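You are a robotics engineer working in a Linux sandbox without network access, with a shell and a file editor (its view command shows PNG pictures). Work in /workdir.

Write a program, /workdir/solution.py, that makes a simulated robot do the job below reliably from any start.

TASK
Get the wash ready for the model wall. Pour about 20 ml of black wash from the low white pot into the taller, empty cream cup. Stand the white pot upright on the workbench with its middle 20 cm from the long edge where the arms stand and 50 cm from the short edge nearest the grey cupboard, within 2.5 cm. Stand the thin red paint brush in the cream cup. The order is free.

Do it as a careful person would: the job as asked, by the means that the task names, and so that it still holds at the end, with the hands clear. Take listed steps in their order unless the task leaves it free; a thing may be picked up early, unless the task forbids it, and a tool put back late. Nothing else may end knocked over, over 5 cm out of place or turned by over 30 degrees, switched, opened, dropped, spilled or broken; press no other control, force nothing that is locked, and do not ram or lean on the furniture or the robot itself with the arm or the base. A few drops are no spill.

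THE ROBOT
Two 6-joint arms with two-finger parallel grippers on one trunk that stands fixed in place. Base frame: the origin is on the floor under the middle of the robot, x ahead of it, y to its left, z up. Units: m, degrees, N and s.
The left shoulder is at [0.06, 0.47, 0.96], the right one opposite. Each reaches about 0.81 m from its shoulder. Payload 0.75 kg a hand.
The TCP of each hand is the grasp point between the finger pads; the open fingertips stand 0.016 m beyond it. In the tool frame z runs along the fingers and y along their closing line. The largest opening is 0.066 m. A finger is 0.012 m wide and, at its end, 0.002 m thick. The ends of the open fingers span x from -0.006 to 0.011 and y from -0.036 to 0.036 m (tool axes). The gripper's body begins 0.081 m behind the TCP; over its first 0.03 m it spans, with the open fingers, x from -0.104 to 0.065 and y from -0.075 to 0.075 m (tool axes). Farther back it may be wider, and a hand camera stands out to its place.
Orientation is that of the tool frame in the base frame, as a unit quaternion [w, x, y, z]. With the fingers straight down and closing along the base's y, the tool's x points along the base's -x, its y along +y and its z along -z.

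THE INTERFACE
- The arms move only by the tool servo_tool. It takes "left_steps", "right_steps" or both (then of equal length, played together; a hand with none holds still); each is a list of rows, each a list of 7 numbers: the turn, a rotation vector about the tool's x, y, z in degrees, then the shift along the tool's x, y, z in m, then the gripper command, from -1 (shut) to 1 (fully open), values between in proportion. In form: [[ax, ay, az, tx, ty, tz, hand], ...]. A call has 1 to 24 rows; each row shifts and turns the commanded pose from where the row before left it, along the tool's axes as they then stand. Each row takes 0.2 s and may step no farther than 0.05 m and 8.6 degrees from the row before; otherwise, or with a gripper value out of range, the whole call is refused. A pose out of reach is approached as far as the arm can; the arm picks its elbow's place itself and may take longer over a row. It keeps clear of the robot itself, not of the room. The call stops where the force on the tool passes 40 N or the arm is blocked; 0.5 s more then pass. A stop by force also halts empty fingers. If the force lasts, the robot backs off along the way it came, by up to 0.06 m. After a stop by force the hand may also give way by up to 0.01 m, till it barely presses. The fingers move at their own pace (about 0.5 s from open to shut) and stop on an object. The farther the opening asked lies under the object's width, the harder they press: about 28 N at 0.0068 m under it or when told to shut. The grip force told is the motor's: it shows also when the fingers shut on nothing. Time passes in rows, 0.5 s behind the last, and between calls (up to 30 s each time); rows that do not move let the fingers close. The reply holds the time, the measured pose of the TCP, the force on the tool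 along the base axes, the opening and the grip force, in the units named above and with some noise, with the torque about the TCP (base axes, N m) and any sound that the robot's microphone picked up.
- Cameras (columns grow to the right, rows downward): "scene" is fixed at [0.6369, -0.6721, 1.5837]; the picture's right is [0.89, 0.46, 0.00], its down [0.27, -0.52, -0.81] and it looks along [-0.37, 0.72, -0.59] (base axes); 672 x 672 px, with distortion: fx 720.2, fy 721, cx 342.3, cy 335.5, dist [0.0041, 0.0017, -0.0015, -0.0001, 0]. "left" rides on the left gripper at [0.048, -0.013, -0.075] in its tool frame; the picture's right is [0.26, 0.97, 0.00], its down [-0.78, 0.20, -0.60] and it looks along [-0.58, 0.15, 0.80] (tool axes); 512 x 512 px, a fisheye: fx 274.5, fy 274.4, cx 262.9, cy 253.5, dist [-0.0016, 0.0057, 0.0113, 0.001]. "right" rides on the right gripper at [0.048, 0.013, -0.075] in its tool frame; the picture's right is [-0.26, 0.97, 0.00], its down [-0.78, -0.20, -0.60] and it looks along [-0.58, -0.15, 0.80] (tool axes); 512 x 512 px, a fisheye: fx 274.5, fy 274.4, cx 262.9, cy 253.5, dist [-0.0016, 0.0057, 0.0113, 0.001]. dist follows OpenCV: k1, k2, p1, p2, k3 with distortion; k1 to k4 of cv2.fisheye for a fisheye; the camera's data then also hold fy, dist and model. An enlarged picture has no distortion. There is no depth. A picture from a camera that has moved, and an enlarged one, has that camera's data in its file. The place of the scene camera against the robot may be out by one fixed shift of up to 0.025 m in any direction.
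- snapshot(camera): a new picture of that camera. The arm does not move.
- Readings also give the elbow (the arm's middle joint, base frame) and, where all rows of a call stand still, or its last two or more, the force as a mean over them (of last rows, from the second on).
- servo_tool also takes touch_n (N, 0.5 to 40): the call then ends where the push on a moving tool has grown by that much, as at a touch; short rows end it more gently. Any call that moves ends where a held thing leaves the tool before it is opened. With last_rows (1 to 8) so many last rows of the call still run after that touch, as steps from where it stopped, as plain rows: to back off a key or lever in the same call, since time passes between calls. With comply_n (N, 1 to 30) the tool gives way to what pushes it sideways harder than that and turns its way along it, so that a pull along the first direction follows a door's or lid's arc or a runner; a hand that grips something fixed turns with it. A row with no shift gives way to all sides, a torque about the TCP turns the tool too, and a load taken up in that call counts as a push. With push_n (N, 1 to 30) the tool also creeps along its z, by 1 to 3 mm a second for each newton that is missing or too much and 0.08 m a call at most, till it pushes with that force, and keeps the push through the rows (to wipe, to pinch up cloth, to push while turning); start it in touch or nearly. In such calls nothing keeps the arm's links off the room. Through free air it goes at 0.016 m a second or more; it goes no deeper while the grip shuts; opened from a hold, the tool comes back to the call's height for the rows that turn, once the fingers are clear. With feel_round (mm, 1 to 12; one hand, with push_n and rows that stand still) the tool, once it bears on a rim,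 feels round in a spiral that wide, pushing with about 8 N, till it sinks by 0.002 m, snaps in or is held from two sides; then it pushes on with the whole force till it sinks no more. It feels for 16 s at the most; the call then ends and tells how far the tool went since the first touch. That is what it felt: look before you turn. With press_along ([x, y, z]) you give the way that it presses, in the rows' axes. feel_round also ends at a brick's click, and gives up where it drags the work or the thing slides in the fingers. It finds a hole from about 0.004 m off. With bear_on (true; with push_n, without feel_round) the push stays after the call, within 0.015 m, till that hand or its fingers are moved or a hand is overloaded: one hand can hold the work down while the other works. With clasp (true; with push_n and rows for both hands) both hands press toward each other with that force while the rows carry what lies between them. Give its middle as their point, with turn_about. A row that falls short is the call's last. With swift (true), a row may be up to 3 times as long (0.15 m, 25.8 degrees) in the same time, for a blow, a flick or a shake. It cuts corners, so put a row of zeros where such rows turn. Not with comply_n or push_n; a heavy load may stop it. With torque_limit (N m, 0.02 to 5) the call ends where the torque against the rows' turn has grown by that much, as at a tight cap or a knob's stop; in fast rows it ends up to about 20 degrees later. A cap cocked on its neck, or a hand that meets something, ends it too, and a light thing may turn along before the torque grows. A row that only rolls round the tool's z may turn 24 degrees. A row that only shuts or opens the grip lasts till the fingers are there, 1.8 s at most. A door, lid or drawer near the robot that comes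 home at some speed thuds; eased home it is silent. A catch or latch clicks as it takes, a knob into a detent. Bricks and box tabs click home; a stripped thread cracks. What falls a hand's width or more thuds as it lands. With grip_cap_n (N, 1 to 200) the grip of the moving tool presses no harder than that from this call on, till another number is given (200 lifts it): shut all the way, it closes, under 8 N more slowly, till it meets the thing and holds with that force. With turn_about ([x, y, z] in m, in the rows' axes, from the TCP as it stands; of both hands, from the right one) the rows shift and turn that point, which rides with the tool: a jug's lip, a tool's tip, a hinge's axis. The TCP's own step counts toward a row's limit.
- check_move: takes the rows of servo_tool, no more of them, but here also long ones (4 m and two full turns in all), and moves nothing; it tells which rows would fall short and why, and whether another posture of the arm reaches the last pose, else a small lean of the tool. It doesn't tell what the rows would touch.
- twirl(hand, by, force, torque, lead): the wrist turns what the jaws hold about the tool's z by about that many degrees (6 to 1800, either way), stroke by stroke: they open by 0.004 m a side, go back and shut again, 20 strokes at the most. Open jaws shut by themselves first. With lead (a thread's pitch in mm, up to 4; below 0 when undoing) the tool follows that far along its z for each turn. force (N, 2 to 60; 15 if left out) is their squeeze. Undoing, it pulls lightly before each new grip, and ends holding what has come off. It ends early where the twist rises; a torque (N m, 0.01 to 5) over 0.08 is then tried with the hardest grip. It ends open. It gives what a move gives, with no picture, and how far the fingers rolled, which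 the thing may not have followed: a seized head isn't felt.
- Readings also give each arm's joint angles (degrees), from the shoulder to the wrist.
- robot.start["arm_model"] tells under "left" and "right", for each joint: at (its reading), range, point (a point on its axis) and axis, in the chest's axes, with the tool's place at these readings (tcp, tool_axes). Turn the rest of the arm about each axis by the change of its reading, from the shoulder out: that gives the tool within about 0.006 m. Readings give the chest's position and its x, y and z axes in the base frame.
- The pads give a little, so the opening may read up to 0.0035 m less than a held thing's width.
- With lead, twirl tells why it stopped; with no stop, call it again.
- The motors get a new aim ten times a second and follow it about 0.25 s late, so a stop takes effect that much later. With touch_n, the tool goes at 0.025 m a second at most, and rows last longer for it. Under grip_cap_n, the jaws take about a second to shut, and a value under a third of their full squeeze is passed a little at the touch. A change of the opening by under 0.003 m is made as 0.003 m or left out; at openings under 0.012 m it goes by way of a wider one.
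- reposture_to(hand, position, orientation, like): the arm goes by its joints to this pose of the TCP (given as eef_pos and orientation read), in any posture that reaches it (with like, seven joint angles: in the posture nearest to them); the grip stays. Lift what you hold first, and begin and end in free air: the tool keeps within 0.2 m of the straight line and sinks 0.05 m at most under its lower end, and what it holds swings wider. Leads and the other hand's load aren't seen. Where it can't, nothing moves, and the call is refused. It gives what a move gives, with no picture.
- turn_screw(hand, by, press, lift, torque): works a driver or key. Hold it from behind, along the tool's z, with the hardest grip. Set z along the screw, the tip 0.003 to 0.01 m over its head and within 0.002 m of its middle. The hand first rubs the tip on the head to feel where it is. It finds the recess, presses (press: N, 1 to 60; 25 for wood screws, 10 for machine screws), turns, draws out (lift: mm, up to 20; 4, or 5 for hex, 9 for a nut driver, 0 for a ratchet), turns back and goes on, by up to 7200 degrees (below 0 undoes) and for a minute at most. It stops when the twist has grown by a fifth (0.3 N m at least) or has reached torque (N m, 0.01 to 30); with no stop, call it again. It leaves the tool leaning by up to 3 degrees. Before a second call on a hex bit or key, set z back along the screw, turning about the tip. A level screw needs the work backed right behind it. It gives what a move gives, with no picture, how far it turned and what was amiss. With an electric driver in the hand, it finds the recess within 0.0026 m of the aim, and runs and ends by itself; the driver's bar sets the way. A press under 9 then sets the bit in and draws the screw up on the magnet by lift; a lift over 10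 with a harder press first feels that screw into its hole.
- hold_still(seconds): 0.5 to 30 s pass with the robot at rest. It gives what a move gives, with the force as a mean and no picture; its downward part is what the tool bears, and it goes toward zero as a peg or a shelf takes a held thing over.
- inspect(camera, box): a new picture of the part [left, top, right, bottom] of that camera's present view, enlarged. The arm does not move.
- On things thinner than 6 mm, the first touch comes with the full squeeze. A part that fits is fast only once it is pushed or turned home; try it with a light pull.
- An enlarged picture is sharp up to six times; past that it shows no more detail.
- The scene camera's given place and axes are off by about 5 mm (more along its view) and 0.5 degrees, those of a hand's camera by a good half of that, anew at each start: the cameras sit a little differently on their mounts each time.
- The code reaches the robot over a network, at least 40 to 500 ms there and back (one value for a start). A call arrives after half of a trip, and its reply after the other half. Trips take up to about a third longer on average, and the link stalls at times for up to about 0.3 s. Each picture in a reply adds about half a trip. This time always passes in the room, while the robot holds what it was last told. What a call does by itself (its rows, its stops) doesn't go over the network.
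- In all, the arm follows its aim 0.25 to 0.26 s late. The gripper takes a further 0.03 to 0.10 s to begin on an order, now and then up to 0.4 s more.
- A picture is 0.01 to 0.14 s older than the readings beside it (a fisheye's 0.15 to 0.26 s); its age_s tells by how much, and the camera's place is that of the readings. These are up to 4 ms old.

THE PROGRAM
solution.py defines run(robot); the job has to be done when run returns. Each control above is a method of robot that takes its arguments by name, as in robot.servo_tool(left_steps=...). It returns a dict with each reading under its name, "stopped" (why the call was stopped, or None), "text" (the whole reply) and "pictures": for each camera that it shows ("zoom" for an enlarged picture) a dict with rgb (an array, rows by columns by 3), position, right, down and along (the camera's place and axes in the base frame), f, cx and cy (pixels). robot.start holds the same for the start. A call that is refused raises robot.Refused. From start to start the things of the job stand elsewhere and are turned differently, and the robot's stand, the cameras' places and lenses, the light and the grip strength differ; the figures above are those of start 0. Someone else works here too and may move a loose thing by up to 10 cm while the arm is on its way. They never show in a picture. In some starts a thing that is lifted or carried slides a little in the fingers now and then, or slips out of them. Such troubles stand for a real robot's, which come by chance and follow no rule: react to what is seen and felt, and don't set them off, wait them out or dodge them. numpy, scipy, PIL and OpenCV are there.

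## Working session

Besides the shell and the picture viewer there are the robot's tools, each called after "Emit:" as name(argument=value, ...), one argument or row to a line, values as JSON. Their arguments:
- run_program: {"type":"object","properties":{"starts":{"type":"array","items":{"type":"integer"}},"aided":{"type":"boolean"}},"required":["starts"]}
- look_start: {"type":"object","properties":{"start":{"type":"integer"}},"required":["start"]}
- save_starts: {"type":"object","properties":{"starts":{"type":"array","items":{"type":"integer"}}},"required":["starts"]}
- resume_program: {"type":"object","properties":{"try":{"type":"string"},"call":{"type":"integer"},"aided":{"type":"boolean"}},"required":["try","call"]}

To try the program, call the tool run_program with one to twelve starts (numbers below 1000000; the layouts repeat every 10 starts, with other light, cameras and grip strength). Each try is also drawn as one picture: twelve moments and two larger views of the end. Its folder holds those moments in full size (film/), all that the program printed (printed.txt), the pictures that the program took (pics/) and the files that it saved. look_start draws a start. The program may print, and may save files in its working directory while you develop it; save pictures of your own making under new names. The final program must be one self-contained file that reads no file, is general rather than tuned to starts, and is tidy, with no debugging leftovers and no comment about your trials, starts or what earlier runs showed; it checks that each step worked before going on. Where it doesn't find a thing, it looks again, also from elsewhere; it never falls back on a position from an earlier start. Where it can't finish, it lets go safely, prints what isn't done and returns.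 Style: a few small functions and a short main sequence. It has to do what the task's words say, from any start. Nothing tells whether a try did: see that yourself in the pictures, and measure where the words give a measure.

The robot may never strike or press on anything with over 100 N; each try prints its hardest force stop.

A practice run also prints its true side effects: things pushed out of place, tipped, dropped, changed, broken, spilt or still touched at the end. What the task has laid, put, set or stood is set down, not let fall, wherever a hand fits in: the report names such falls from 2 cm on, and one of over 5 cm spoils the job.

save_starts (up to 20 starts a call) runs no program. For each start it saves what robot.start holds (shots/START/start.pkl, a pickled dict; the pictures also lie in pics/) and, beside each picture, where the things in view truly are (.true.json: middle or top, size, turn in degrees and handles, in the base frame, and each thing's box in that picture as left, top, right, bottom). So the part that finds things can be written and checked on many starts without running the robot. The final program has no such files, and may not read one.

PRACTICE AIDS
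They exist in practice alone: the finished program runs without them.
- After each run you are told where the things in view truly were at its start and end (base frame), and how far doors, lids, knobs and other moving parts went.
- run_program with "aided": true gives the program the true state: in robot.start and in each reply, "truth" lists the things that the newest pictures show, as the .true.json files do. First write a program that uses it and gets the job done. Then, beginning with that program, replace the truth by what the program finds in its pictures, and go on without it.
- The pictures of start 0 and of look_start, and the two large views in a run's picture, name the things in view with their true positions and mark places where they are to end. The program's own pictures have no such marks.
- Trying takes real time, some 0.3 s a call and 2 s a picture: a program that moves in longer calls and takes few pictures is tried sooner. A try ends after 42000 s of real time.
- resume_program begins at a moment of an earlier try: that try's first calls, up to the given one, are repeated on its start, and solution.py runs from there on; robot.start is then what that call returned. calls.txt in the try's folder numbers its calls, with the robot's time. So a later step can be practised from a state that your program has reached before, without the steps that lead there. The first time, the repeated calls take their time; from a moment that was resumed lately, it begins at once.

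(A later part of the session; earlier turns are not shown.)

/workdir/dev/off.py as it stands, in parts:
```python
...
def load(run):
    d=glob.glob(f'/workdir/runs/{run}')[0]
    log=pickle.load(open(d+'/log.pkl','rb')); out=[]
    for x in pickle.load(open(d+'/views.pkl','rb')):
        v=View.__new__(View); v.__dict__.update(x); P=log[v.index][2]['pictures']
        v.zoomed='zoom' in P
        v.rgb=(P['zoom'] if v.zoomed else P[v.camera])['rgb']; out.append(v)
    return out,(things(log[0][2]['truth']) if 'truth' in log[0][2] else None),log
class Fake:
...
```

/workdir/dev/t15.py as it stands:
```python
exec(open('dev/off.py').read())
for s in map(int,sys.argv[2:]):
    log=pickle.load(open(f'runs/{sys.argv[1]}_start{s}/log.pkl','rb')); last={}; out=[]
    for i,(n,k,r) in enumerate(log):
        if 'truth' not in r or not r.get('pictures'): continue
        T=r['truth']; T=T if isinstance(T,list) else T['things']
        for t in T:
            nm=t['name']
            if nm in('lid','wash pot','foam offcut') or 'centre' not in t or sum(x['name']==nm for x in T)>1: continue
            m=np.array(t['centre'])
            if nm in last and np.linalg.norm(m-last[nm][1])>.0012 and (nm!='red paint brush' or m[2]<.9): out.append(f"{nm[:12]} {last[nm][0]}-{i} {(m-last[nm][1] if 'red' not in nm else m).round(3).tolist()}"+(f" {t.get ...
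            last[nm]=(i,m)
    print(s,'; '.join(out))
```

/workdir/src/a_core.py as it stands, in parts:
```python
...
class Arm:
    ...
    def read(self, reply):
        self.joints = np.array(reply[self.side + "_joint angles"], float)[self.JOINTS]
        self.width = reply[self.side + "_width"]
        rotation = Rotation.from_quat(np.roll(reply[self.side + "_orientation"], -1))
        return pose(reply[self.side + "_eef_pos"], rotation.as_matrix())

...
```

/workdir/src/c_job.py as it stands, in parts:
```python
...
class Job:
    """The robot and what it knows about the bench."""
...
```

Emit:
run_program(
  starts=[50,51,52,53,54,55,56,57,58,59],
  aided=true,
)

```text
start 50: the program ran to its end; ended at 413 s after 161 calls; force stops 0; side effects: none; picture: runs/023_start50/film.png
truly, at the start (base frame, m): wash pot middle [0.532, 0.222, 0.883], turned 133.0 degrees; mixing cup middle [0.386, 0.222, 0.89], turned -102.0 degrees; workbench top [0.75, -0.09, 0.86], turned 90.0 degrees; red paint brush middle [0.359, -0.132, 0.867], turned 91.0 degrees; lid middle [0.4, 0.35, 0.953], turned 65.0 degrees; lid middle [0.408, 0.408, 0.953], turned 77.0 degrees; lid middle [0.4, 0.466, 0.953], turned 89.0 degrees; black paint bottle middle [0.4, 0.35, 0.909], turned 65.0 degrees; white paint bottle middle [0.408, 0.408, 0.909], turned 77.0 degrees; lid middle [0.408, 0.524, 0.953], turned 101.0 degrees; grey paint bottle middle [0.4, 0.466, 0.909], turned 89.0 degrees; umber paint bottle middle [0.408, 0.524, 0.909], turned 101.0 degrees; small model wall middle [0.52, 0.38, 0.889], turned -84.0 degrees; lid middle [0.4, 0.582, 0.953], turned 113.0 degrees; dryer speed switch middle [0.487, -0.376, 0.91], slid to 0.0 (shut 0.0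, open 0.02); ochre paint bottle middle [0.4, 0.582, 0.909], turned 113.0 degrees
truly, at the end (base frame, m): wash pot middle [0.55, 0.249, 0.883], turned 146.0 degrees; mixing cup middle [0.386, 0.222, 0.89], turned -102.0 degrees; workbench top [0.75, -0.09, 0.86], turned 90.0 degrees; red paint brush middle [0.36, 0.244, 0.931], turned -37.0 degrees; lid middle [0.408, 0.408, 0.953], turned 77.0 degrees; lid middle [0.4, 0.35, 0.953], turned 65.0 degrees; lid middle [0.4, 0.466, 0.953], turned 89.0 degrees; lid middle [0.408, 0.524, 0.953], turned 101.0 degrees; white paint bottle middle [0.408, 0.408, 0.909], turned 77.0 degrees; black paint bottle middle [0.4, 0.35, 0.909], turned 65.0 degrees; grey paint bottle middle [0.4, 0.466, 0.909], turned 89.0 degrees; lid middle [0.4, 0.582, 0.953], turned 113.0 degrees; umber paint bottle middle [0.408, 0.524, 0.909], turned 101.0 degrees; dryer speed switch middle [0.487, -0.376, 0.91], slid to 0.0 (shut 0.0, open 0.02); ochre paint bottle middle [0.4, 0.582, 0.909], turned 113.0 degrees; dryer heat switch middle [0.481, -0.324, 0.902], slid to 0.01 (shut 0.0, open 0.02)
truly, parts that move: dryer speed switch slides from 0 (shut) to 20 (open) mm: 0 at the start, 0 to 0 on the way, 0 at the end; dryer heat switch slides from 0 (shut) to 20 (open) mm: 10 at the start, 10 to 10 on the way, 10 at the end; water spray bottle trigger turns from 0 (shut) to 20 (open) degrees: -0 at the start, -0 to -0 on the way, -0 at the end
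cup 0.0; pot 38.4; cup 18.8; pot 19.2; pot 19.3; cup 20.7;

start 51: the program ran to its end; ended at 351 s after 180 calls; force stops 0; side effects: none; picture: runs/023_start51/film.png
truly, at the start (base frame, m): wash pot middle [0.632, 0.251, 0.883], turned -136.0 degrees; mixing cup middle [0.411, 0.202, 0.89], turned 54.0 degrees; workbench top [0.75, -0.09, 0.86], turned 90.0 degrees; red paint brush middle [0.359, -0.132, 0.867], turned 91.0 degrees; lid middle [0.4, 0.35, 0.953], turned 65.0 degrees; model wall middle [0.456, -0.05, 0.895], turned 137.0 degrees; black paint bottle middle [0.4, 0.35, 0.909], turned 65.0 degrees; lid middle [0.408, 0.408, 0.953], turned 77.0 degrees; white paint bottle middle [0.408, 0.408, 0.909], turned 77.0 degrees; long palette middle [0.443, 0.084, 0.864], turned 90.0 degrees; lid middle [0.4, 0.466, 0.953], turned 89.0 degrees; cracked wall end middle [0.503, -0.095, 0.88], turned 137.0 degrees; square palette middle [0.498, 0.012, 0.864], turned 90.0 degrees; grey paint bottle middle [0.4, 0.466, 0.909], turned 89.0 degrees; lid middle [0.408, 0.524, 0.953], turned 101.0 degrees; small model wall middle [0.52, 0.38, 0.889], turned -84.0 degrees
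truly, at the end (base frame, m): wash pot middle [0.551, 0.249, 0.883], turned -144.0 degrees; mixing cup middle [0.412, 0.202, 0.89], turned 54.0 degrees; workbench top [0.75, -0.09, 0.86], turned 90.0 degrees; red paint brush middle [0.384, 0.222, 0.931], turned -40.0 degrees; lid middle [0.408, 0.408, 0.953], turned 77.0 degrees; lid middle [0.4, 0.35, 0.953], turned 65.0 degrees; lid middle [0.4, 0.466, 0.953], turned 89.0 degrees; lid middle [0.408, 0.524, 0.953], turned 101.0 degrees; white paint bottle middle [0.408, 0.408, 0.909], turned 77.0 degrees; black paint bottle middle [0.4, 0.35, 0.909], turned 65.0 degrees; grey paint bottle middle [0.4, 0.466, 0.909], turned 89.0 degrees; umber paint bottle middle [0.408, 0.524, 0.909], turned 101.0 degrees; dryer speed switch middle [0.487, -0.376, 0.91], slid to 0.0 (shut 0.0, open 0.02); dryer heat switch middle [0.481, -0.324, 0.902], slid to 0.01 (shut 0.0, open 0.02); ochre paint bottle middle [0.4, 0.582, 0.909], turned 113.0 degrees; hair dryer middle [0.537, -0.369, 0.9], turned 6.0 degrees
truly, parts that move: dryer heat switch slides from 0 (shut) to 20 (open) mm: 10 at the start, 10 to 10 on the way, 10 at the end; dryer speed switch slides from 0 (shut) to 20 (open) mm: 0 at the start, 0 to 0 on the way, 0 at the end; water spray bottle trigger turns from 0 (shut) to 20 (open) degrees: -0 at the start, -0 to -0 on the way, -0 at the end
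cup 0.0; pot 45.6; cup 18.2; pot 26.6; pot 26.8; cup 20.7;

start 52: the program ran to its end; ended at 382 s after 169 calls; force stops 0; side effects: none; picture: runs/023_start52/film.png
truly, at the start (base frame, m): wash pot middle [0.645, 0.276, 0.883], turned 95.0 degrees; mixing cup middle [0.448, 0.172, 0.89], turned -75.0 degrees; workbench top [0.75, -0.09, 0.86], turned 90.0 degrees; red paint brush middle [0.359, -0.132, 0.867], turned 91.0 degrees; lid middle [0.4, 0.35, 0.953], turned 65.0 degrees; lid middle [0.408, 0.408, 0.953], turned 77.0 degrees; black paint bottle middle [0.4, 0.35, 0.909], turned 65.0 degrees; lid middle [0.4, 0.466, 0.953], turned 89.0 degrees; white paint bottle middle [0.408, 0.408, 0.909], turned 77.0 degrees; model wall middle [0.456, -0.05, 0.895], turned 137.0 degrees; grey paint bottle middle [0.4, 0.466, 0.909], turned 89.0 degrees; lid middle [0.408, 0.524, 0.953], turned 101.0 degrees; small model wall middle [0.52, 0.38, 0.889], turned -84.0 degrees; cracked wall end middle [0.503, -0.095, 0.88], turned 137.0 degrees; long palette middle [0.443, 0.084, 0.864], turned 90.0 degrees; square palette middle [0.498, 0.012, 0.864], turned 90.0 degrees
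truly, at the end (base frame, m): wash pot middle [0.55, 0.244, 0.883], turned 88.0 degrees; mixing cup middle [0.448, 0.172, 0.89], turned -75.0 degrees; workbench top [0.75, -0.09, 0.86], turned 90.0 degrees; red paint brush middle [0.422, 0.195, 0.931], turned -42.0 degrees; lid middle [0.408, 0.408, 0.953], turned 77.0 degrees; lid middle [0.4, 0.35, 0.953], turned 65.0 degrees; lid middle [0.4, 0.466, 0.953], turned 89.0 degrees; lid middle [0.408, 0.524, 0.953], turned 101.0 degrees; white paint bottle middle [0.408, 0.408, 0.909], turned 77.0 degrees; black paint bottle middle [0.4, 0.35, 0.909], turned 65.0 degrees; grey paint bottle middle [0.4, 0.466, 0.909], turned 89.0 degrees; lid middle [0.4, 0.582, 0.953], turned 113.0 degrees; umber paint bottle middle [0.408, 0.524, 0.909], turned 101.0 degrees; dryer speed switch middle [0.487, -0.376, 0.91], slid to 0.0 (shut 0.0, open 0.02); ochre paint bottle middle [0.4, 0.582, 0.909], turned 113.0 degrees; dryer heat switch middle [0.481, -0.324, 0.902], slid to 0.01 (shut 0.0, open 0.02)
truly, parts that move: dryer heat switch slides from 0 (shut) to 20 (open) mm: 10 at the start, 10 to 10 on the way, 10 at the end; dryer speed switch slides from 0 (shut) to 20 (open) mm: 0 at the start, 0 to 0 on the way, 0 at the end; water spray bottle trigger turns from 0 (shut) to 20 (open) degrees: -0 at the start, -0 to -0 on the way, -0 at the end
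cup 0.0; pot 40.0; cup 18.4; pot 20.6; pot 20.8; cup 17.1;

start 53: the program ran to its end; ended at 469 s after 198 calls; force stops 0; side effects: none; picture: runs/023_start53/film.png
truly, at the start (base frame, m): wash pot middle [0.693, 0.221, 0.883], turned -21.0 degrees; mixing cup middle [0.342, 0.175, 0.89], turned -173.0 degrees; workbench top [0.7, -0.14, 0.86], turned 90.0 degrees; red paint brush middle [0.309, -0.182, 0.867], turned 91.0 degrees; lid middle [0.35, 0.3, 0.953], turned 65.0 degrees; lid middle [0.358, 0.358, 0.953], turned 77.0 degrees; lid middle [0.35, 0.416, 0.953], turned 89.0 degrees; black paint bottle middle [0.35, 0.3, 0.909], turned 65.0 degrees; white paint bottle middle [0.358, 0.358, 0.909], turned 77.0 degrees; lid middle [0.358, 0.474, 0.953], turned 101.0 degrees; grey paint bottle middle [0.35, 0.416, 0.909], turned 89.0 degrees; dryer speed switch middle [0.437, -0.426, 0.91], slid to 0.0 (shut 0.0, open 0.02); small model wall middle [0.47, 0.33, 0.889], turned -84.0 degrees; dryer heat switch middle [0.431, -0.374, 0.902], slid to 0.01 (shut 0.0, open 0.02); umber paint bottle middle [0.358, 0.474, 0.909], turned 101.0 degrees; hair dryer middle [0.487, -0.419, 0.9], turned 6.0 degrees
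truly, at the end (base frame, m): wash pot middle [0.504, 0.199, 0.883], turned -41.0 degrees; mixing cup middle [0.342, 0.175, 0.89], turned -173.0 degrees; workbench top [0.7, -0.14, 0.86], turned 90.0 degrees; red paint brush middle [0.376, 0.179, 0.93], turned -173.0 degrees; lid middle [0.35, 0.416, 0.953], turned 89.0 degrees; lid middle [0.358, 0.358, 0.953], turned 77.0 degrees; lid middle [0.358, 0.474, 0.953], turned 101.0 degrees; lid middle [0.35, 0.3, 0.953], turned 65.0 degrees; lid middle [0.35, 0.532, 0.953], turned 113.0 degrees; grey paint bottle middle [0.35, 0.416, 0.909], turned 89.0 degrees; white paint bottle middle [0.358, 0.358, 0.909], turned 77.0 degrees; umber paint bottle middle [0.358, 0.474, 0.909], turned 101.0 degrees; black paint bottle middle [0.35, 0.3, 0.909], turned 65.0 degrees; dryer speed switch middle [0.437, -0.426, 0.91], slid to 0.0 (shut 0.0, open 0.02); ochre paint bottle middle [0.35, 0.532, 0.909], turned 113.0 degrees; dryer heat switch middle [0.431, -0.374, 0.902], slid to 0.01 (shut 0.0, open 0.02)
truly, parts that move: dryer speed switch slides from 0 (shut) to 20 (open) mm: 0 at the start, 0 to 0 on the way, 0 at the end; dryer heat switch slides from 0 (shut) to 20 (open) mm: 10 at the start, 10 to 10 on the way, 10 at the end; water spray bottle trigger turns from 0 (shut) to 20 (open) degrees: -0 at the start, -0 to -0 on the way, -0 at the end
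cup 0.0; pot 47.0; cup 21.6; pot 26.8; pot 26.8; stand_brush: the brush is not where it was
cup 25.1;

start 54: the program ran to its end; ended at 406 s after 172 calls; force stops 0; side effects: none; picture: runs/023_start54/film.png
truly, at the start (base frame, m): wash pot middle [0.655, 0.2, 0.883], turned -74.0 degrees; mixing cup middle [0.391, 0.174, 0.89], turned -106.0 degrees; workbench top [0.7, -0.14, 0.86], turned 90.0 degrees; red paint brush middle [0.309, -0.182, 0.867], turned 91.0 degrees; lid middle [0.35, 0.3, 0.953], turned 65.0 degrees; lid middle [0.358, 0.358, 0.953], turned 77.0 degrees; black paint bottle middle [0.35, 0.3, 0.909], turned 65.0 degrees; lid middle [0.35, 0.416, 0.953], turned 89.0 degrees; white paint bottle middle [0.358, 0.358, 0.909], turned 77.0 degrees; dryer speed switch middle [0.437, -0.426, 0.91], slid to 0.0 (shut 0.0, open 0.02); foam offcut middle [0.33, 0.082, 0.861], turned 140.0 degrees; dryer heat switch middle [0.431, -0.374, 0.902], slid to 0.01 (shut 0.0, open 0.02); hair dryer middle [0.487, -0.419, 0.9], turned 6.0 degrees; grey paint bottle middle [0.35, 0.416, 0.909], turned 89.0 degrees; small model wall middle [0.47, 0.33, 0.889], turned -84.0 degrees; long palette middle [0.393, 0.034, 0.864], turned 90.0 degrees
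truly, at the end (base frame, m): wash pot middle [0.501, 0.196, 0.883], turned -133.0 degrees; mixing cup middle [0.391, 0.174, 0.89], turned -106.0 degrees; workbench top [0.7, -0.14, 0.86], turned 90.0 degrees; red paint brush middle [0.425, 0.176, 0.931], turned -174.0 degrees; lid middle [0.35, 0.416, 0.953], turned 89.0 degrees; lid middle [0.358, 0.358, 0.953], turned 77.0 degrees; lid middle [0.358, 0.474, 0.953], turned 101.0 degrees; lid middle [0.35, 0.3, 0.953], turned 65.0 degrees; lid middle [0.35, 0.532, 0.953], turned 113.0 degrees; grey paint bottle middle [0.35, 0.416, 0.909], turned 89.0 degrees; white paint bottle middle [0.358, 0.358, 0.909], turned 77.0 degrees; umber paint bottle middle [0.358, 0.474, 0.909], turned 101.0 degrees; black paint bottle middle [0.35, 0.3, 0.909], turned 65.0 degrees; ochre paint bottle middle [0.35, 0.532, 0.909], turned 113.0 degrees; dryer speed switch middle [0.437, -0.426, 0.91], slid to 0.0 (shut 0.0, open 0.02); dryer heat switch middle [0.431, -0.374, 0.902], slid to 0.01 (shut 0.0, open 0.02)
truly, parts that move: dryer speed switch slides from 0 (shut) to 20 (open) mm: 0 at the start, 0 to 0 on the way, 0 at the end; dryer heat switch slides from 0 (shut) to 20 (open) mm: 10 at the start, 10 to 10 on the way, 10 at the end; water spray bottle trigger turns from 0 (shut) to 20 (open) degrees: -0 at the start, -0 to -0 on the way, -0 at the end
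cup 0.0; pot 43.3; cup 20.2; pot 23.4; pot 23.5; cup 21.4;

start 55: the program ran to its end; ended at 383 s after 174 calls; force stops 0; side effects: none; picture: runs/023_start55/film.png
truly, at the start (base frame, m): wash pot middle [0.493, 0.172, 0.883], turned 98.0 degrees; mixing cup middle [0.352, 0.097, 0.89], turned -19.0 degrees; workbench top [0.7, -0.19, 0.86], turned 90.0 degrees; red paint brush middle [0.309, -0.232, 0.867], turned 91.0 degrees; lid middle [0.35, 0.25, 0.953], turned 65.0 degrees; lid middle [0.358, 0.308, 0.953], turned 77.0 degrees; black paint bottle middle [0.35, 0.25, 0.909], turned 65.0 degrees; model wall middle [0.406, -0.15, 0.895], turned 137.0 degrees; long palette middle [0.393, -0.016, 0.864], turned 90.0 degrees; foam offcut middle [0.33, 0.032, 0.861], turned 140.0 degrees; white paint bottle middle [0.358, 0.308, 0.909], turned 77.0 degrees; lid middle [0.35, 0.366, 0.953], turned 89.0 degrees; square palette middle [0.448, -0.088, 0.864], turned 90.0 degrees; cracked wall end middle [0.453, -0.194, 0.88], turned 137.0 degrees; grey paint bottle middle [0.35, 0.366, 0.909], turned 89.0 degrees; rinse tin middle [0.528, -0.035, 0.901], turned 90.0 degrees
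truly, at the end (base frame, m): wash pot middle [0.498, 0.153, 0.883], turned 110.0 degrees; mixing cup middle [0.352, 0.097, 0.89], turned -18.0 degrees; workbench top [0.7, -0.19, 0.86], turned 90.0 degrees; red paint brush middle [0.387, 0.101, 0.93], turned -173.0 degrees; lid middle [0.35, 0.366, 0.953], turned 89.0 degrees; lid middle [0.358, 0.308, 0.953], turned 77.0 degrees; lid middle [0.35, 0.25, 0.953], turned 65.0 degrees; grey paint bottle middle [0.35, 0.366, 0.909], turned 89.0 degrees; ochre paint bottle middle [0.35, 0.482, 0.909], turned 113.0 degrees; white paint bottle middle [0.358, 0.308, 0.909], turned 77.0 degrees; dryer heat switch middle [0.431, -0.424, 0.902], slid to 0.01 (shut 0.0, open 0.02); black paint bottle middle [0.35, 0.25, 0.909], turned 65.0 degrees; dryer speed switch middle [0.437, -0.476, 0.91], slid to 0.0 (shut 0.0, open 0.02); hair dryer middle [0.487, -0.469, 0.9], turned 6.0 degrees; small model wall middle [0.47, 0.281, 0.889], turned -84.0 degrees; bare foam block middle [0.51, 0.421, 0.892], turned -102.0 degrees
truly, parts that move: dryer heat switch slides from 0 (shut) to 20 (open) mm: 10 at the start, 10 to 10 on the way, 10 at the end; dryer speed switch slides from 0 (shut) to 20 (open) mm: 0 at the start, 0 to 0 on the way, 0 at the end; water spray bottle trigger turns from 0 (shut) to 20 (open) degrees: -0 at the start, -0 to -0 on the way, -0 at the end
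cup 0.0; pot 35.1; cup 15.9; pot 16.4; pot 16.5; cup 19.2;

start 56: the program ran to its end; ended at 366 s after 172 calls; force stops 0; side effects: none; picture: runs/023_start56/film.png
truly, at the start (base frame, m): wash pot middle [0.682, 0.235, 0.883], turned 115.0 degrees; mixing cup middle [0.411, 0.177, 0.89], turned 26.0 degrees; workbench top [0.75, -0.14, 0.86], turned 90.0 degrees; red paint brush middle [0.359, -0.182, 0.867], turned 91.0 degrees; model wall middle [0.456, -0.1, 0.895], turned 137.0 degrees; lid middle [0.4, 0.532, 0.953], turned 113.0 degrees; long palette middle [0.443, 0.034, 0.864], turned 90.0 degrees; brush pot middle [0.425, 0.62, 0.913], turned 90.0 degrees; ochre paint bottle middle [0.4, 0.532, 0.909], turned 113.0 degrees; square palette middle [0.498, -0.038, 0.864], turned 90.0 degrees; lid middle [0.408, 0.474, 0.953], turned 101.0 degrees; cracked wall end middle [0.503, -0.145, 0.88], turned 137.0 degrees; umber paint bottle middle [0.408, 0.474, 0.909], turned 101.0 degrees; lid middle [0.4, 0.416, 0.953], turned 89.0 degrees; rinse tin middle [0.578, 0.015, 0.901], turned 90.0 degrees; green paint brush middle [0.56, -0.169, 0.866], turned 54.0 degrees
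truly, at the end (base frame, m): wash pot middle [0.554, 0.196, 0.883], turned 117.0 degrees; mixing cup middle [0.411, 0.177, 0.89], turned 26.0 degrees; workbench top [0.75, -0.14, 0.86], turned 90.0 degrees; red paint brush middle [0.392, 0.205, 0.931], turned -59.0 degrees; lid middle [0.4, 0.416, 0.953], turned 89.0 degrees; lid middle [0.408, 0.358, 0.953], turned 77.0 degrees; lid middle [0.408, 0.474, 0.953], turned 101.0 degrees; lid middle [0.4, 0.3, 0.953], turned 65.0 degrees; lid middle [0.4, 0.532, 0.953], turned 113.0 degrees; grey paint bottle middle [0.4, 0.416, 0.909], turned 89.0 degrees; white paint bottle middle [0.408, 0.358, 0.909], turned 77.0 degrees; umber paint bottle middle [0.408, 0.474, 0.909], turned 101.0 degrees; black paint bottle middle [0.4, 0.3, 0.909], turned 65.0 degrees; ochre paint bottle middle [0.4, 0.532, 0.909], turned 113.0 degrees; dryer speed switch middle [0.487, -0.426, 0.91], slid to 0.0 (shut 0.0, open 0.02); dryer heat switch middle [0.481, -0.374, 0.902], slid to 0.01 (shut 0.0, open 0.02)
truly, parts that move: dryer heat switch slides from 0 (shut) to 20 (open) mm: 10 at the start, 10 to 10 on the way, 10 at the end; dryer speed switch slides from 0 (shut) to 20 (open) mm: 0 at the start, 0 to 0 on the way, 0 at the end; water spray bottle trigger turns from 0 (shut) to 20 (open) degrees: -0 at the start, -0 to -0 on the way, -0 at the end
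cup 0.0; pot 39.9; cup 20.3; pot 20.9; pot 20.9; cup 19.0;

start 57: the program ran to its end; ended at 386 s after 177 calls; force stops 0; side effects: none; picture: runs/023_start57/film.png
truly, at the start (base frame, m): wash pot middle [0.665, 0.197, 0.883], turned 14.0 degrees; mixing cup middle [0.384, 0.125, 0.89], turned 167.0 degrees; workbench top [0.7, -0.14, 0.86], turned 90.0 degrees; red paint brush middle [0.309, -0.182, 0.867], turned 91.0 degrees; lid middle [0.35, 0.3, 0.953], turned 65.0 degrees; lid middle [0.358, 0.358, 0.953], turned 77.0 degrees; model wall middle [0.406, -0.1, 0.895], turned 137.0 degrees; black paint bottle middle [0.35, 0.3, 0.909], turned 65.0 degrees; long palette middle [0.393, 0.034, 0.864], turned 90.0 degrees; lid middle [0.35, 0.416, 0.953], turned 89.0 degrees; square palette middle [0.448, -0.038, 0.864], turned 90.0 degrees; white paint bottle middle [0.358, 0.358, 0.909], turned 77.0 degrees; cracked wall end middle [0.453, -0.145, 0.88], turned 137.0 degrees; grey paint bottle middle [0.35, 0.416, 0.909], turned 89.0 degrees; lid middle [0.358, 0.474, 0.953], turned 101.0 degrees; rinse tin middle [0.528, 0.015, 0.901], turned 90.0 degrees
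truly, at the end (base frame, m): wash pot middle [0.5, 0.194, 0.883], turned -14.0 degrees; mixing cup middle [0.383, 0.126, 0.89], turned 166.0 degrees; workbench top [0.7, -0.14, 0.86], turned 90.0 degrees; red paint brush middle [0.365, 0.155, 0.931], turned -58.0 degrees; lid middle [0.35, 0.416, 0.953], turned 89.0 degrees; lid middle [0.358, 0.358, 0.953], turned 77.0 degrees; lid middle [0.358, 0.474, 0.953], turned 101.0 degrees; lid middle [0.35, 0.3, 0.953], turned 65.0 degrees; lid middle [0.35, 0.532, 0.953], turned 113.0 degrees; grey paint bottle middle [0.35, 0.416, 0.909], turned 89.0 degrees; white paint bottle middle [0.358, 0.358, 0.909], turned 77.0 degrees; umber paint bottle middle [0.358, 0.474, 0.909], turned 101.0 degrees; black paint bottle middle [0.35, 0.3, 0.909], turned 65.0 degrees; ochre paint bottle middle [0.35, 0.532, 0.909], turned 113.0 degrees; dryer speed switch middle [0.437, -0.426, 0.91], slid to 0.0 (shut 0.0, open 0.02); dryer heat switch middle [0.431, -0.374, 0.902], slid to 0.01 (shut 0.0, open 0.02)
truly, parts that move: dryer heat switch slides from 0 (shut) to 20 (open) mm: 10 at the start, 10 to 10 on the way, 10 at the end; dryer speed switch slides from 0 (shut) to 20 (open) mm: 0 at the start, 0 to 0 on the way, 0 at the end; water spray bottle trigger turns from 0 (shut) to 20 (open) degrees: -0 at the start, -0 to -0 on the way, -0 at the end
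cup 0.0; pot 44.9; cup 18.4; pot 25.8; pot 25.6; cup 18.7;

start 58: the program ran to its end; ended at 418 s after 179 calls; force stops 0; side effects: none; picture: runs/023_start58/film.png
truly, at the start (base frame, m): wash pot middle [0.622, 0.187, 0.883], turned -21.0 degrees; mixing cup middle [0.412, 0.217, 0.89], turned 106.0 degrees; workbench top [0.75, -0.14, 0.86], turned 90.0 degrees; red paint brush middle [0.359, -0.182, 0.867], turned 91.0 degrees; lid middle [0.4, 0.3, 0.953], turned 65.0 degrees; lid middle [0.408, 0.358, 0.953], turned 77.0 degrees; black paint bottle middle [0.4, 0.3, 0.909], turned 65.0 degrees; lid middle [0.4, 0.416, 0.953], turned 89.0 degrees; model wall middle [0.456, -0.1, 0.895], turned 137.0 degrees; white paint bottle middle [0.408, 0.358, 0.909], turned 77.0 degrees; long palette middle [0.443, 0.034, 0.864], turned 90.0 degrees; grey paint bottle middle [0.4, 0.416, 0.909], turned 89.0 degrees; square palette middle [0.498, -0.038, 0.864], turned 90.0 degrees; lid middle [0.408, 0.474, 0.953], turned 101.0 degrees; cracked wall end middle [0.503, -0.145, 0.88], turned 137.0 degrees; small model wall middle [0.52, 0.33, 0.889], turned -84.0 degrees
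truly, at the end (base frame, m): wash pot middle [0.55, 0.201, 0.883], turned 15.0 degrees; mixing cup middle [0.412, 0.217, 0.89], turned 106.0 degrees; workbench top [0.75, -0.14, 0.86], turned 90.0 degrees; red paint brush middle [0.386, 0.239, 0.931], turned -38.0 degrees; lid middle [0.4, 0.416, 0.953], turned 89.0 degrees; lid middle [0.408, 0.358, 0.953], turned 77.0 degrees; lid middle [0.408, 0.474, 0.953], turned 101.0 degrees; lid middle [0.4, 0.3, 0.953], turned 65.0 degrees; lid middle [0.4, 0.532, 0.953], turned 113.0 degrees; grey paint bottle middle [0.4, 0.416, 0.909], turned 89.0 degrees; white paint bottle middle [0.408, 0.358, 0.909], turned 77.0 degrees; umber paint bottle middle [0.408, 0.474, 0.909], turned 101.0 degrees; black paint bottle middle [0.4, 0.3, 0.909], turned 65.0 degrees; ochre paint bottle middle [0.4, 0.532, 0.909], turned 113.0 degrees; dryer speed switch middle [0.487, -0.426, 0.91], slid to 0.0 (shut 0.0, open 0.02); dryer heat switch middle [0.481, -0.374, 0.902], slid to 0.01 (shut 0.0, open 0.02)
truly, parts that move: dryer heat switch slides from 0 (shut) to 20 (open) mm: 10 at the start, 10 to 10 on the way, 10 at the end; dryer speed switch slides from 0 (shut) to 20 (open) mm: 0 at the start, 0 to 0 on the way, 0 at the end; water spray bottle trigger turns from 0 (shut) to 20 (open) degrees: -0 at the start, -0 to -0 on the way, -0 at the end
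cup 0.0; pot 40.6; cup 14.2; pot 22.8; pot 22.8; cup 19.6;

start 59: the program ran to its end; ended at 451 s after 187 calls; force stops 0; side effects: none; picture: runs/023_start59/film.png
truly, at the start (base frame, m): wash pot middle [0.633, 0.138, 0.883], turned -40.0 degrees; mixing cup middle [0.399, 0.13, 0.89], turned -34.0 degrees; workbench top [0.75, -0.19, 0.86], turned 90.0 degrees; red paint brush middle [0.359, -0.232, 0.867], turned 91.0 degrees; lid middle [0.4, 0.25, 0.953], turned 65.0 degrees; lid middle [0.408, 0.308, 0.953], turned 77.0 degrees; black paint bottle middle [0.4, 0.25, 0.909], turned 65.0 degrees; lid middle [0.4, 0.366, 0.953], turned 89.0 degrees; white paint bottle middle [0.408, 0.308, 0.909], turned 77.0 degrees; grey paint bottle middle [0.4, 0.366, 0.909], turned 89.0 degrees; model wall middle [0.456, -0.15, 0.895], turned 137.0 degrees; long palette middle [0.443, -0.016, 0.864], turned 90.0 degrees; lid middle [0.408, 0.424, 0.953], turned 101.0 degrees; small model wall middle [0.52, 0.28, 0.889], turned -84.0 degrees; square palette middle [0.498, -0.088, 0.864], turned 90.0 degrees; umber paint bottle middle [0.408, 0.424, 0.909], turned 101.0 degrees
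truly, at the end (base frame, m): wash pot middle [0.553, 0.151, 0.883], turned -29.0 degrees; mixing cup middle [0.399, 0.13, 0.89], turned -35.0 degrees; workbench top [0.75, -0.19, 0.86], turned 90.0 degrees; red paint brush middle [0.382, 0.16, 0.93], turned -60.0 degrees; lid middle [0.4, 0.366, 0.953], turned 89.0 degrees; lid middle [0.408, 0.424, 0.953], turned 101.0 degrees; lid middle [0.4, 0.482, 0.953], turned 113.0 degrees; lid middle [0.408, 0.308, 0.953], turned 77.0 degrees; lid middle [0.4, 0.25, 0.953], turned 65.0 degrees; grey paint bottle middle [0.4, 0.366, 0.909], turned 89.0 degrees; umber paint bottle middle [0.408, 0.424, 0.909], turned 101.0 degrees; ochre paint bottle middle [0.4, 0.482, 0.909], turned 113.0 degrees; white paint bottle middle [0.408, 0.308, 0.909], turned 77.0 degrees; black paint bottle middle [0.4, 0.25, 0.909], turned 65.0 degrees; dryer heat switch middle [0.481, -0.424, 0.902], slid to 0.01 (shut 0.0, open 0.02); dryer speed switch middle [0.487, -0.476, 0.91], slid to 0.0 (shut 0.0, open 0.02)
truly, parts that move: dryer heat switch slides from 0 (shut) to 20 (open) mm: 10 at the start, 10 to 10 on the way, 10 at the end; dryer speed switch slides from 0 (shut) to 20 (open) mm: 0 at the start, 0 to 0 on the way, 0 at the end; water spray bottle trigger turns from 0 (shut) to 20 (open) degrees: -0 at the start, -0 to -0 on the way, -0 at the end
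cup 0.0; pot 36.4; cup 19.0; pot 16.7; pot 16.6; stand_brush: the brush is not where it was
cup 20.0;
```

```bash
cd /workdir && grep -c reposture runs/023_*/calls.txt; grep -h "STOP\|TROUBLE\|EXTRA" runs/023_*/notes.txt | cut -c1-170 | head -50; python3 dev/t15.py 023 50 51 52 53 54 55 56 57 58 59 2>&1 | cut -c1-260 | head -70
```

```text
runs/023_start50/calls.txt:2
runs/023_start51/calls.txt:2
runs/023_start52/calls.txt:2
runs/023_start53/calls.txt:3
runs/023_start54/calls.txt:2
runs/023_start55/calls.txt:2
runs/023_start56/calls.txt:2
runs/023_start57/calls.txt:3
runs/023_start58/calls.txt:2
runs/023_start59/calls.txt:2
STOP 92 stopped in row 9 (left hand): the force on the tool changed by as much as was asked; the commanded pose now lies on the row's line, as far along as the tool got
STOP 129 stopped in row 10 (right hand): the force on the tool changed by as much as was asked; the commanded pose now lies on the row's line, as far along as the tool go
STOP 102 stopped in row 11 (left hand): the force on the tool changed by as much as was asked; the commanded pose now lies on the row's line, as far along as the tool got
STOP 146 stopped in row 8 (right hand): the force on the tool changed by as much as was asked; the commanded pose now lies on the row's line, as far along as the tool got
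STOP 91 stopped in row 12 (left hand): the force on the tool changed by as much as was asked; the commanded pose now lies on the row's line, as far along as the tool got
STOP 137 stopped in row 11 (right hand): the force on the tool changed by as much as was asked; the commanded pose now lies on the row's line, as far along as the tool go
STOP 101 stopped in row 11 (left hand): the force on the tool changed by as much as was asked; the commanded pose now lies on the row's line, as far along as the tool got
STOP 163 stopped in row 2 (right hand): the force on the tool changed by as much as was asked; the commanded pose now lies on the row's line, as far along as the tool got
STOP 166 stopped in row 3 (right hand): the force on the tool changed by as much as was asked; the commanded pose now lies on the row's line, as far along as the tool got
STOP 100 stopped in row 8 (left hand): the force on the tool changed by as much as was asked; the commanded pose now lies on the row's line, as far along as the tool got
STOP 139 stopped in row 8 (right hand): the force on the tool changed by as much as was asked; the commanded pose now lies on the row's line, as far along as the tool got
STOP 101 stopped in row 8 (left hand): the force on the tool changed by as much as was asked; the commanded pose now lies on the row's line, as far along as the tool got
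STOP 142 stopped in row 9 (right hand): the force on the tool changed by as much as was asked; the commanded pose now lies on the row's line, as far along as the tool got
STOP 96 stopped in row 10 (left hand): the force on the tool changed by as much as was asked; the commanded pose now lies on the row's line, as far along as the tool got
STOP 139 stopped in row 9 (right hand): the force on the tool changed by as much as was asked; the commanded pose now lies on the row's line, as far along as the tool got
STOP 99 stopped in row 11 (left hand): the force on the tool changed by as much as was asked; the commanded pose now lies on the row's line, as far along as the tool got
STOP 142 stopped in row 3 (right hand): the force on the tool changed by as much as was asked; the commanded pose now lies on the row's line, as far along as the tool got
STOP 145 stopped in row 2 (right hand): the force on the tool changed by as much as was asked; the commanded pose now lies on the row's line, as far along as the tool got
STOP 102 stopped in row 9 (left hand): the force on the tool changed by as much as was asked; the commanded pose now lies on the row's line, as far along as the tool got
STOP 145 stopped in row 11 (right hand): the force on the tool changed by as much as was asked; the commanded pose now lies on the row's line, as far along as the tool go
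STOP 95 stopped in row 8 (left hand): the force on the tool changed by as much as was asked; the commanded pose now lies on the row's line, as far along as the tool got
STOP 153 stopped in row 8 (right hand): the force on the tool changed by as much as was asked; the commanded pose now lies on the row's line, as far along as the tool got
50 
51 
52 
53 red paint br 132-135 [0.312, -0.098, 0.867] 90.0
54 
55 
56 
57 mixing cup 164-173 [-0.001, 0.001, 0.0]
58 
59 red paint br 127-130 [0.375, -0.288, 0.867] 87.0
```

View /workdir/runs/023_start58/film.png

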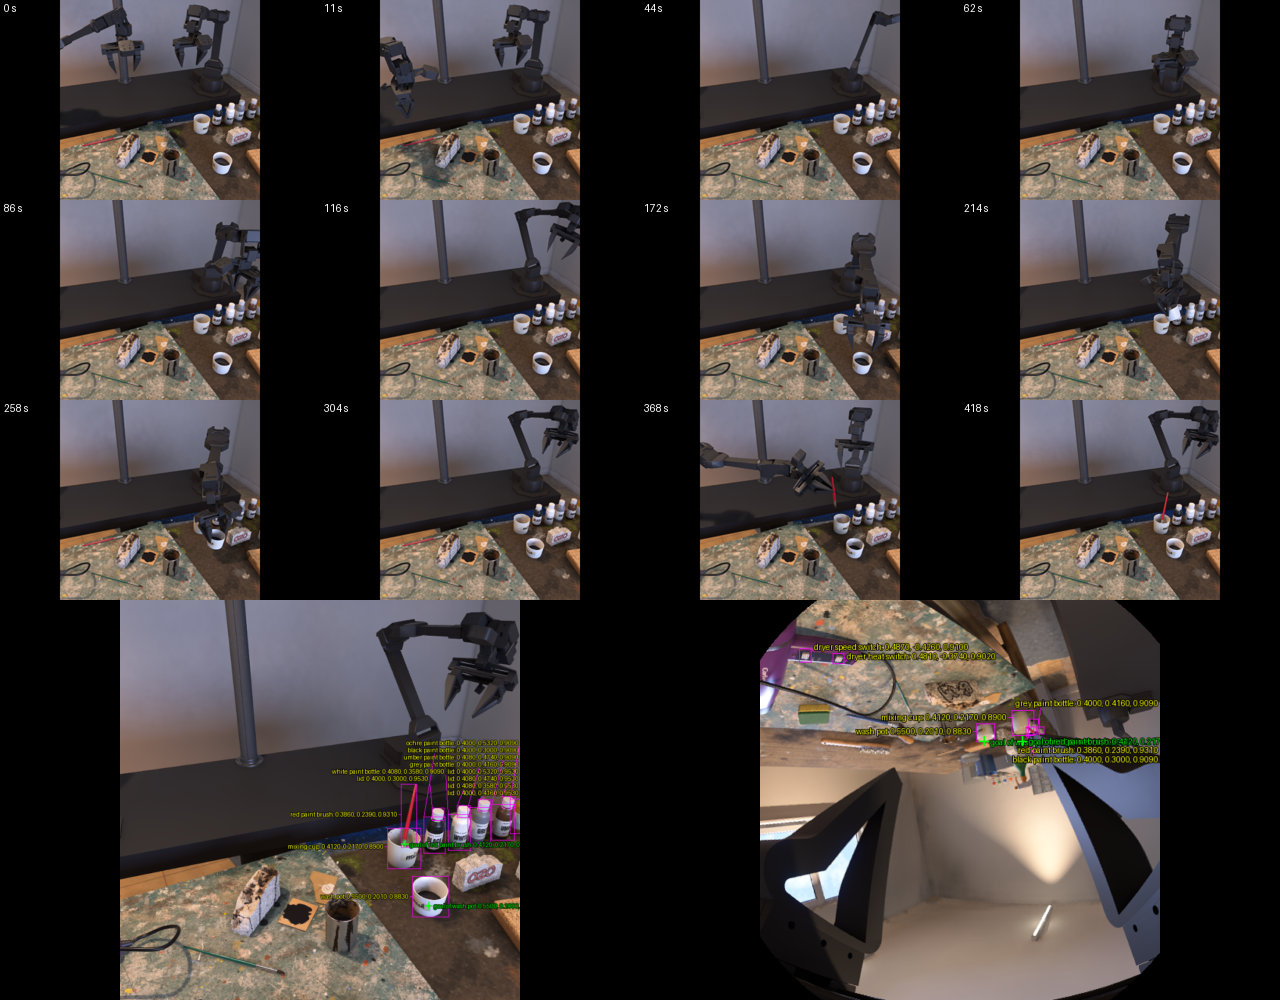

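```bash
cd /workdir && cp -r src dev/src_v2 && cat dev/var.sh dev/t15.py dev/pn.sh; head -30 dev/exp.py; python3 - <<'E'
exec(open('dev/off.py').read())
V,T,log=load('023_start50'); job=Job(Fake(log)); print(job.right.limits)
E
sed -n '/> find_brush/,$p' runs/023_start53/notes.txt | grep -v "fit\|^>" | cut -c1-175 | sed -n 8,45p
```

```text
#!/bin/sh
cd /workdir; sed "s/PARAMS/$1/; s/, HEAD/, ${2:--107.3}/" dev/exp.tpl > dev/exp.py; dev/build.sh "dev/state.py dev/exp.py" >/dev/null
exec(open('dev/off.py').read())
for s in map(int,sys.argv[2:]):
    log=pickle.load(open(f'runs/{sys.argv[1]}_start{s}/log.pkl','rb')); last={}; out=[]
    for i,(n,k,r) in enumerate(log):
        if 'truth' not in r or not r.get('pictures'): continue
        T=r['truth']; T=T if isinstance(T,list) else T['things']
        for t in T:
            nm=t['name']
            if nm in('lid','wash pot','foam offcut') or 'centre' not in t or sum(x['name']==nm for x in T)>1: continue
            m=np.array(t['centre'])
            if nm in last and np.linalg.norm(m-last[nm][1])>.0012 and (nm!='red paint brush' or m[2]<.9): out.append(f"{nm[:12]} {last[nm][0]}-{i} {(m-last[nm][1] if 'red' not in nm else m).round(3).tolist()}"+(f" {t.get('yaw')}" if 'red' in nm else ''))
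            last[nm]=(i,m)
    print(s,'; '.join(out))
#!/bin/sh
# pour notes of a run
awk '/< plan_pot/{p=1} /< inspect/{if(p){print; p=0; n++; if(n>='${2:-1}')exit}} p' runs/$1/notes.txt | grep -v '^>' | grep -v '   fit' | sed 's/ q \[.*w / w /; s/array//g; s/np.float64//; s/  */ /g; s/\([0-9]\.[0-9]\)[0-9][0-9][0-9]\([],]\)/\1\2/g' | cut -c1-130

def run(robot):
    job = Job(robot); arm = job.right
    def state(w):
        note(w, "cmd", arm.command[:3, 3], "meas", arm.chain(arm.joints)[0][:3, 3])
        note(robot.check_move(right_steps=[[0.0] * 6 + [1.0]])["text"])
    state("start")
    note(robot.check_move(right_steps=[[0, 0, 0, -1.0, 0, 0, 1.0]])["text"])
    def probe():
        for g in (pose([.42, -.22, 1.08], pointing(0, 0)), pose([.52, -.14, 1.06], pointing(20, 30)), pose([.28, -.4, 1.14], pointing(65, 50))): arm.swing(g)
    probe()
    for k in range(3):
        arm.swing(pose([.36, -.26, 1.0], pointing(90, 0))); arm.move(pose([.36, -.26, .905], pointing(90, 0)), exact=True)
        arm.touch_down(.05); state("touch"); arm.rise(1.0); probe()
        r = robot.hold_still(seconds=0.5); t = r["clock"]
        r = robot.reposture_to(hand="right", position=r["right_eef_pos"], orientation=r["right_orientation"], like=r["right_joint angles"]) if arm.__setattr__("command", arm.read(r)) is None else 0
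        q = arm.joints; arm.read(r); note("reposture", r["clock"] - t, arm.joints - q, r["text"][-200:] if k == 0 else "")
        probe()
[[-175.  175.]
 [-104.   70.]
 [   2.  178.]
 [-175.  175.]
 [-105.  126.]
 [-175.  175.]]
 mv 133 right 338.9 [ 0.311 -0.208  0.918] err [-0.9 -2.2  0.3] [-0.2  0.2 -0.5] q [ 47.   8. 108.  -1.  66. 138.] dq [-0.1 -0.2  0.3 -0.   0.2  0.3] w 0.044
 mv 134 right 340.1 [ 0.312 -0.206  0.918] err [-0.1 -0.9  0.3] [ 0.2 -0.  -0.2] q [ 47.   8. 108.  -1.  66. 138.] dq [-0.1 -0.2  0.3  0.1 -0.2  0. ] w 0.044
< find_brush 0.0s None
 mv 136 left 342.3 [0.278 0.399 1.14 ] err [-1.9 -0.1 -0.4] [ 0.1 -0.1 -0.1] q [-23. -36. 120.  47.  93. -86.] dq [-0.1 -0.4  0.2 -0.1  0.2 -0.1] w 0.066
 mv 138 right 346.4 [ 0.311 -0.208  1.016] err [-0.9 -1.3 -3.8] [-0.7  0.6  0.2] q [ 47.   3.  95.  -1.  85. 138.] dq [-0.   0.4  0.3 -0.   0.2 -0.3] w 0.044
 mv 140 right 354.7 [ 0.278 -0.4    1.143] err [-2.3 -0.   2.5] [ 0.2 -0.1 -0.3] q [-23. -36. 119.  49.  95. -81.] dq [-0.4 -0.5 -0.1  0.2  0.5  0.4] w 0.044
< find_brush 0.5s Brush(tip=array([ 0.3131, -0.006 ,  0.867 ]), along=array([ 0.015 , -0.9999, -0.    ]), handle=np.float64(0.12502403447341945))
< choose 0.4s (np.float64(0.025178868095701586), (np.float64(76.31373035764518), 8, 30))
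 mv 144 right 367.2 [ 0.316 -0.119  1.016] err [ 0.8 -0.7 -2. ] [-0.2  0.2 -0. ] q [ 54.  16.  77.  -1.  89. 146.] dq [-0.2  0.2  0.1  0.1 -0.  -0.2] w 0.066
 mv 146 right 371.1 [ 0.314 -0.119  0.956] err [-0.3 -1.5 -1.8] [-0.4  0.3 -0.3] q [ 54.  18.  86.  -1.  79. 146.] dq [-0.1  0.1  0.2 -0.   0.2  0.2] w 0.044
 mv 147 right 372.2 [ 0.315 -0.118  0.955] err [ 0.5 -0.3 -2.6] [-0.1  0.1  0.5] q [ 54.  18.  86.  -1.  78. 146.] dq [-0.1  0.2  0.2 -0.  -0.2 -0.6] w 0.044
 mv 148 right 373.4 [ 0.315 -0.119  0.955] err [-0.1 -1.2 -2.6] [-0.4  0.3  0.1] q [ 54.  18.  86.  -1.  79. 146.] dq [-0.1  0.2  0.2 -0.   0.1 -0.2] w 0.044
 mv 149 right 374.5 [ 0.315 -0.118  0.958] err [-0.1  0.1  0.5] [-0.3  0.2  0.1] q [ 54.  18.  86.  -1.  79. 146.] dq [ 0.   0.2 -0.4 -0.   0.6 -0.1] w 0.044
< find_brush 0.0s Brush(tip=array([ 0.3149, -0.0099,  0.867 ]), along=array([-0.0048, -1.    ,  0.    ]), handle=np.float64(0.1190019941977148))
 mv 151 right 377.3 [ 0.314 -0.123  0.916] err [ 0.2 -0.8 -2.3] [-0.3  0.5 -0.2] q [ 54.  20.  91.  -1.  72. 147.] dq [-0.2  0.4 -0.2  0.3  0.3 -0.1] w 0.044
 mv 152 right 378.5 [ 0.314 -0.122  0.915] err [-0.7 -0.6 -3.3] [-0.4  0.4 -0.4] q [ 54.  20.  92.  -1.  72. 147.] dq [-0.   0.4  0.   0.1  0.1  0.4] w 0.044
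 mv 153 right 379.6 [ 0.314 -0.122  0.915] err [-0.7 -0.6 -3.3] [-0.4  0.4 -0.2] q [ 54.  20.  92.  -1.  72. 147.] dq [-0.   0.4  0.   0.1  0.1  0.2] w 0.044
 mv 154 right 380.8 [ 0.314 -0.123  0.918] err [-0.  -0.7 -0.3] [-0.2  0.   0.1] q [ 54.  19.  92.  -1.  72. 147.] dq [-0.   0.   0.  -0.1  0.1 -0. ] w 0.044
< find_brush 0.0s Brush(tip=array([ 0.3152, -0.0096,  0.867 ]), along=array([-0.0039, -1.    ,  0.    ]), handle=np.float64(0.11898802963859975))
 mv 156 right 383.2 [ 0.312 -0.121  0.898] err [-2.5  0.4 -0.4] [-0.   0.4  0.1] q [ 54.  21.  93.  -1.  68. 147.] dq [ 0.1 -0.   0.1  0.4  0.2 -0.1] w 0.044
 mv 157 right 384.3 [ 0.315 -0.122  0.897] err [ 0.1 -0.3 -1.2] [-0.   0.1  0. ] q [ 54.  21.  93.  -1.  68. 147.] dq [-0.1  0.1  0.1  0.1 -0.1 -0.1] w 0.044
< find_brush 0.0s Brush(tip=array([ 0.3156, -0.0099,  0.867 ]), along=array([-0.0049, -1.    ,  0.    ]), handle=np.float64(0.11800025340885305))
 mv 160 right 388.5 [ 0.314 -0.121  0.893] err [-1.5  1.   0.1] [ 0.3  0.5 -0.2] q [ 54.  21.  94.  -1.  67. 147.] dq [-0.   0.  -0.1  0.6  0.1 -0. ] w 0.024
 mv 161 right 389.6 [ 0.315 -0.122  0.892] err [-0.1 -0.4 -1.1] [-0.1  0.1 -0.2] q [ 54.  21.  94.  -1.  67. 147.] dq [-0.   0.1  0.  -0.  -0.   0.2] w 0.024
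 mv 162 right 391.2 [ 0.315 -0.123  0.886] err [-0.4 -1.  -1.1] [-0.3  0.1  0. ] q [ 54.  22.  94.  -1.  67. 147.] dq [ 0.   0.1  0.1 -0.1  0.1 -0. ] w 0.024
STOP 163 stopped in row 2 (right hand): the force on the tool changed by as much as was asked; the commanded pose now lies on the row's line, as far along as the tool got
 mv 164 right 393.8 [ 0.315 -0.124  0.883] err [-0.4 -1.6 25.9] [-0.7  0.3  0.1] q [ 54.  22.  94.  -2.  67. 147.] dq [ 0.  -2.2 -2.  -0.2  4.9  0. ] w 0.024
 mv 165 right 395.3 [ 0.315 -0.122  0.878] err [0.  0.3 0.4] [ 0.1 -0.3  0.1] q [ 54.  22.  95.  -2.  65. 147.] dq [ 0.1 -0.2  0.2 -0.2 -0.3  0.1] w 0.0241
STOP 166 stopped in row 3 (right hand): the force on the tool changed by as much as was asked; the commanded pose now lies on the row's line, as far along as the tool got
 mv 167 right 398.1 [ 0.315 -0.122  0.878] err [-0.4  0.3 20.8] [ 0.2 -0.2  0.1] q [ 54.  22.  95.  -1.  65. 147.] dq [ 0.1 -2.1 -1.1 -0.1  2.9  0.1] w 0.024
 mv 169 right 401.7 [ 0.313 -0.122  0.896] err [-1.7 -0.  -1.7] [-0.2  0.1  0. ] q [ 54.  21.  93.  -1.  68. 147.] dq [ 0.2  0.1  0.2 -0.  -0.   0.2] w 0.006
 mv 170 right 405.4 [ 0.313 -0.122  1.077] err [-0.5  0.2 -2.6] [-0.1  0.   0.2] q [ 54.  16.  65.  -1. 101. 147.] dq [ 0.1 -0.   0.6 -0.  -0.4 -0.1] w 0.006
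 mv 171 left 410.0 [0.322 0.195 1.021] err [-2.2 -0.  -4.9] [ 0.4  0.6 -0. ] q [ 48. -15. 119.  -3.  44.  -1.] dq [ 0.2  0.3  0.4  0.1 -0.   0.2] w 0.066
< inspect 0.5s ('cream cup', np.float64(25.100827252394772), array([0.3431, 0.1757, 0.8592]), None)
< choose 0.4s (np.float64(0.025178906125662107), (np.float64(76.32261465437433), 8, 30))
 mv 174 left 414.0 [0.286 0.229 1.121] err [-3.4 -1.9 -0.9] [-0.1 -0.1 -0.2] q [ 48. -26. 109.  -4.  64.  -0.] dq [ 0.9 -0.3  0.4 -0.4 -0.3  0.7] w 0.066
 mv 177 right 424.2 [0.341 0.178 1.094] err [-2.6  1.6 -2.8] [-0.1  0.3 -0.1] q [ 62.  34.  65.  93.  16. -93.] dq [ 0.4  0.1  0.2  0.7 -0.4 -0.4] w 0.006
 mv 178 left 425.3 [0.287 0.229 1.119] err [-3.2 -1.9 -2.5] [0.  0.6 0.1] q [ 48. -25. 109.  -4.  64.  -0.] dq [ 0.7  0.   0.3 -0.1  0.   0.9] w 0.066
```

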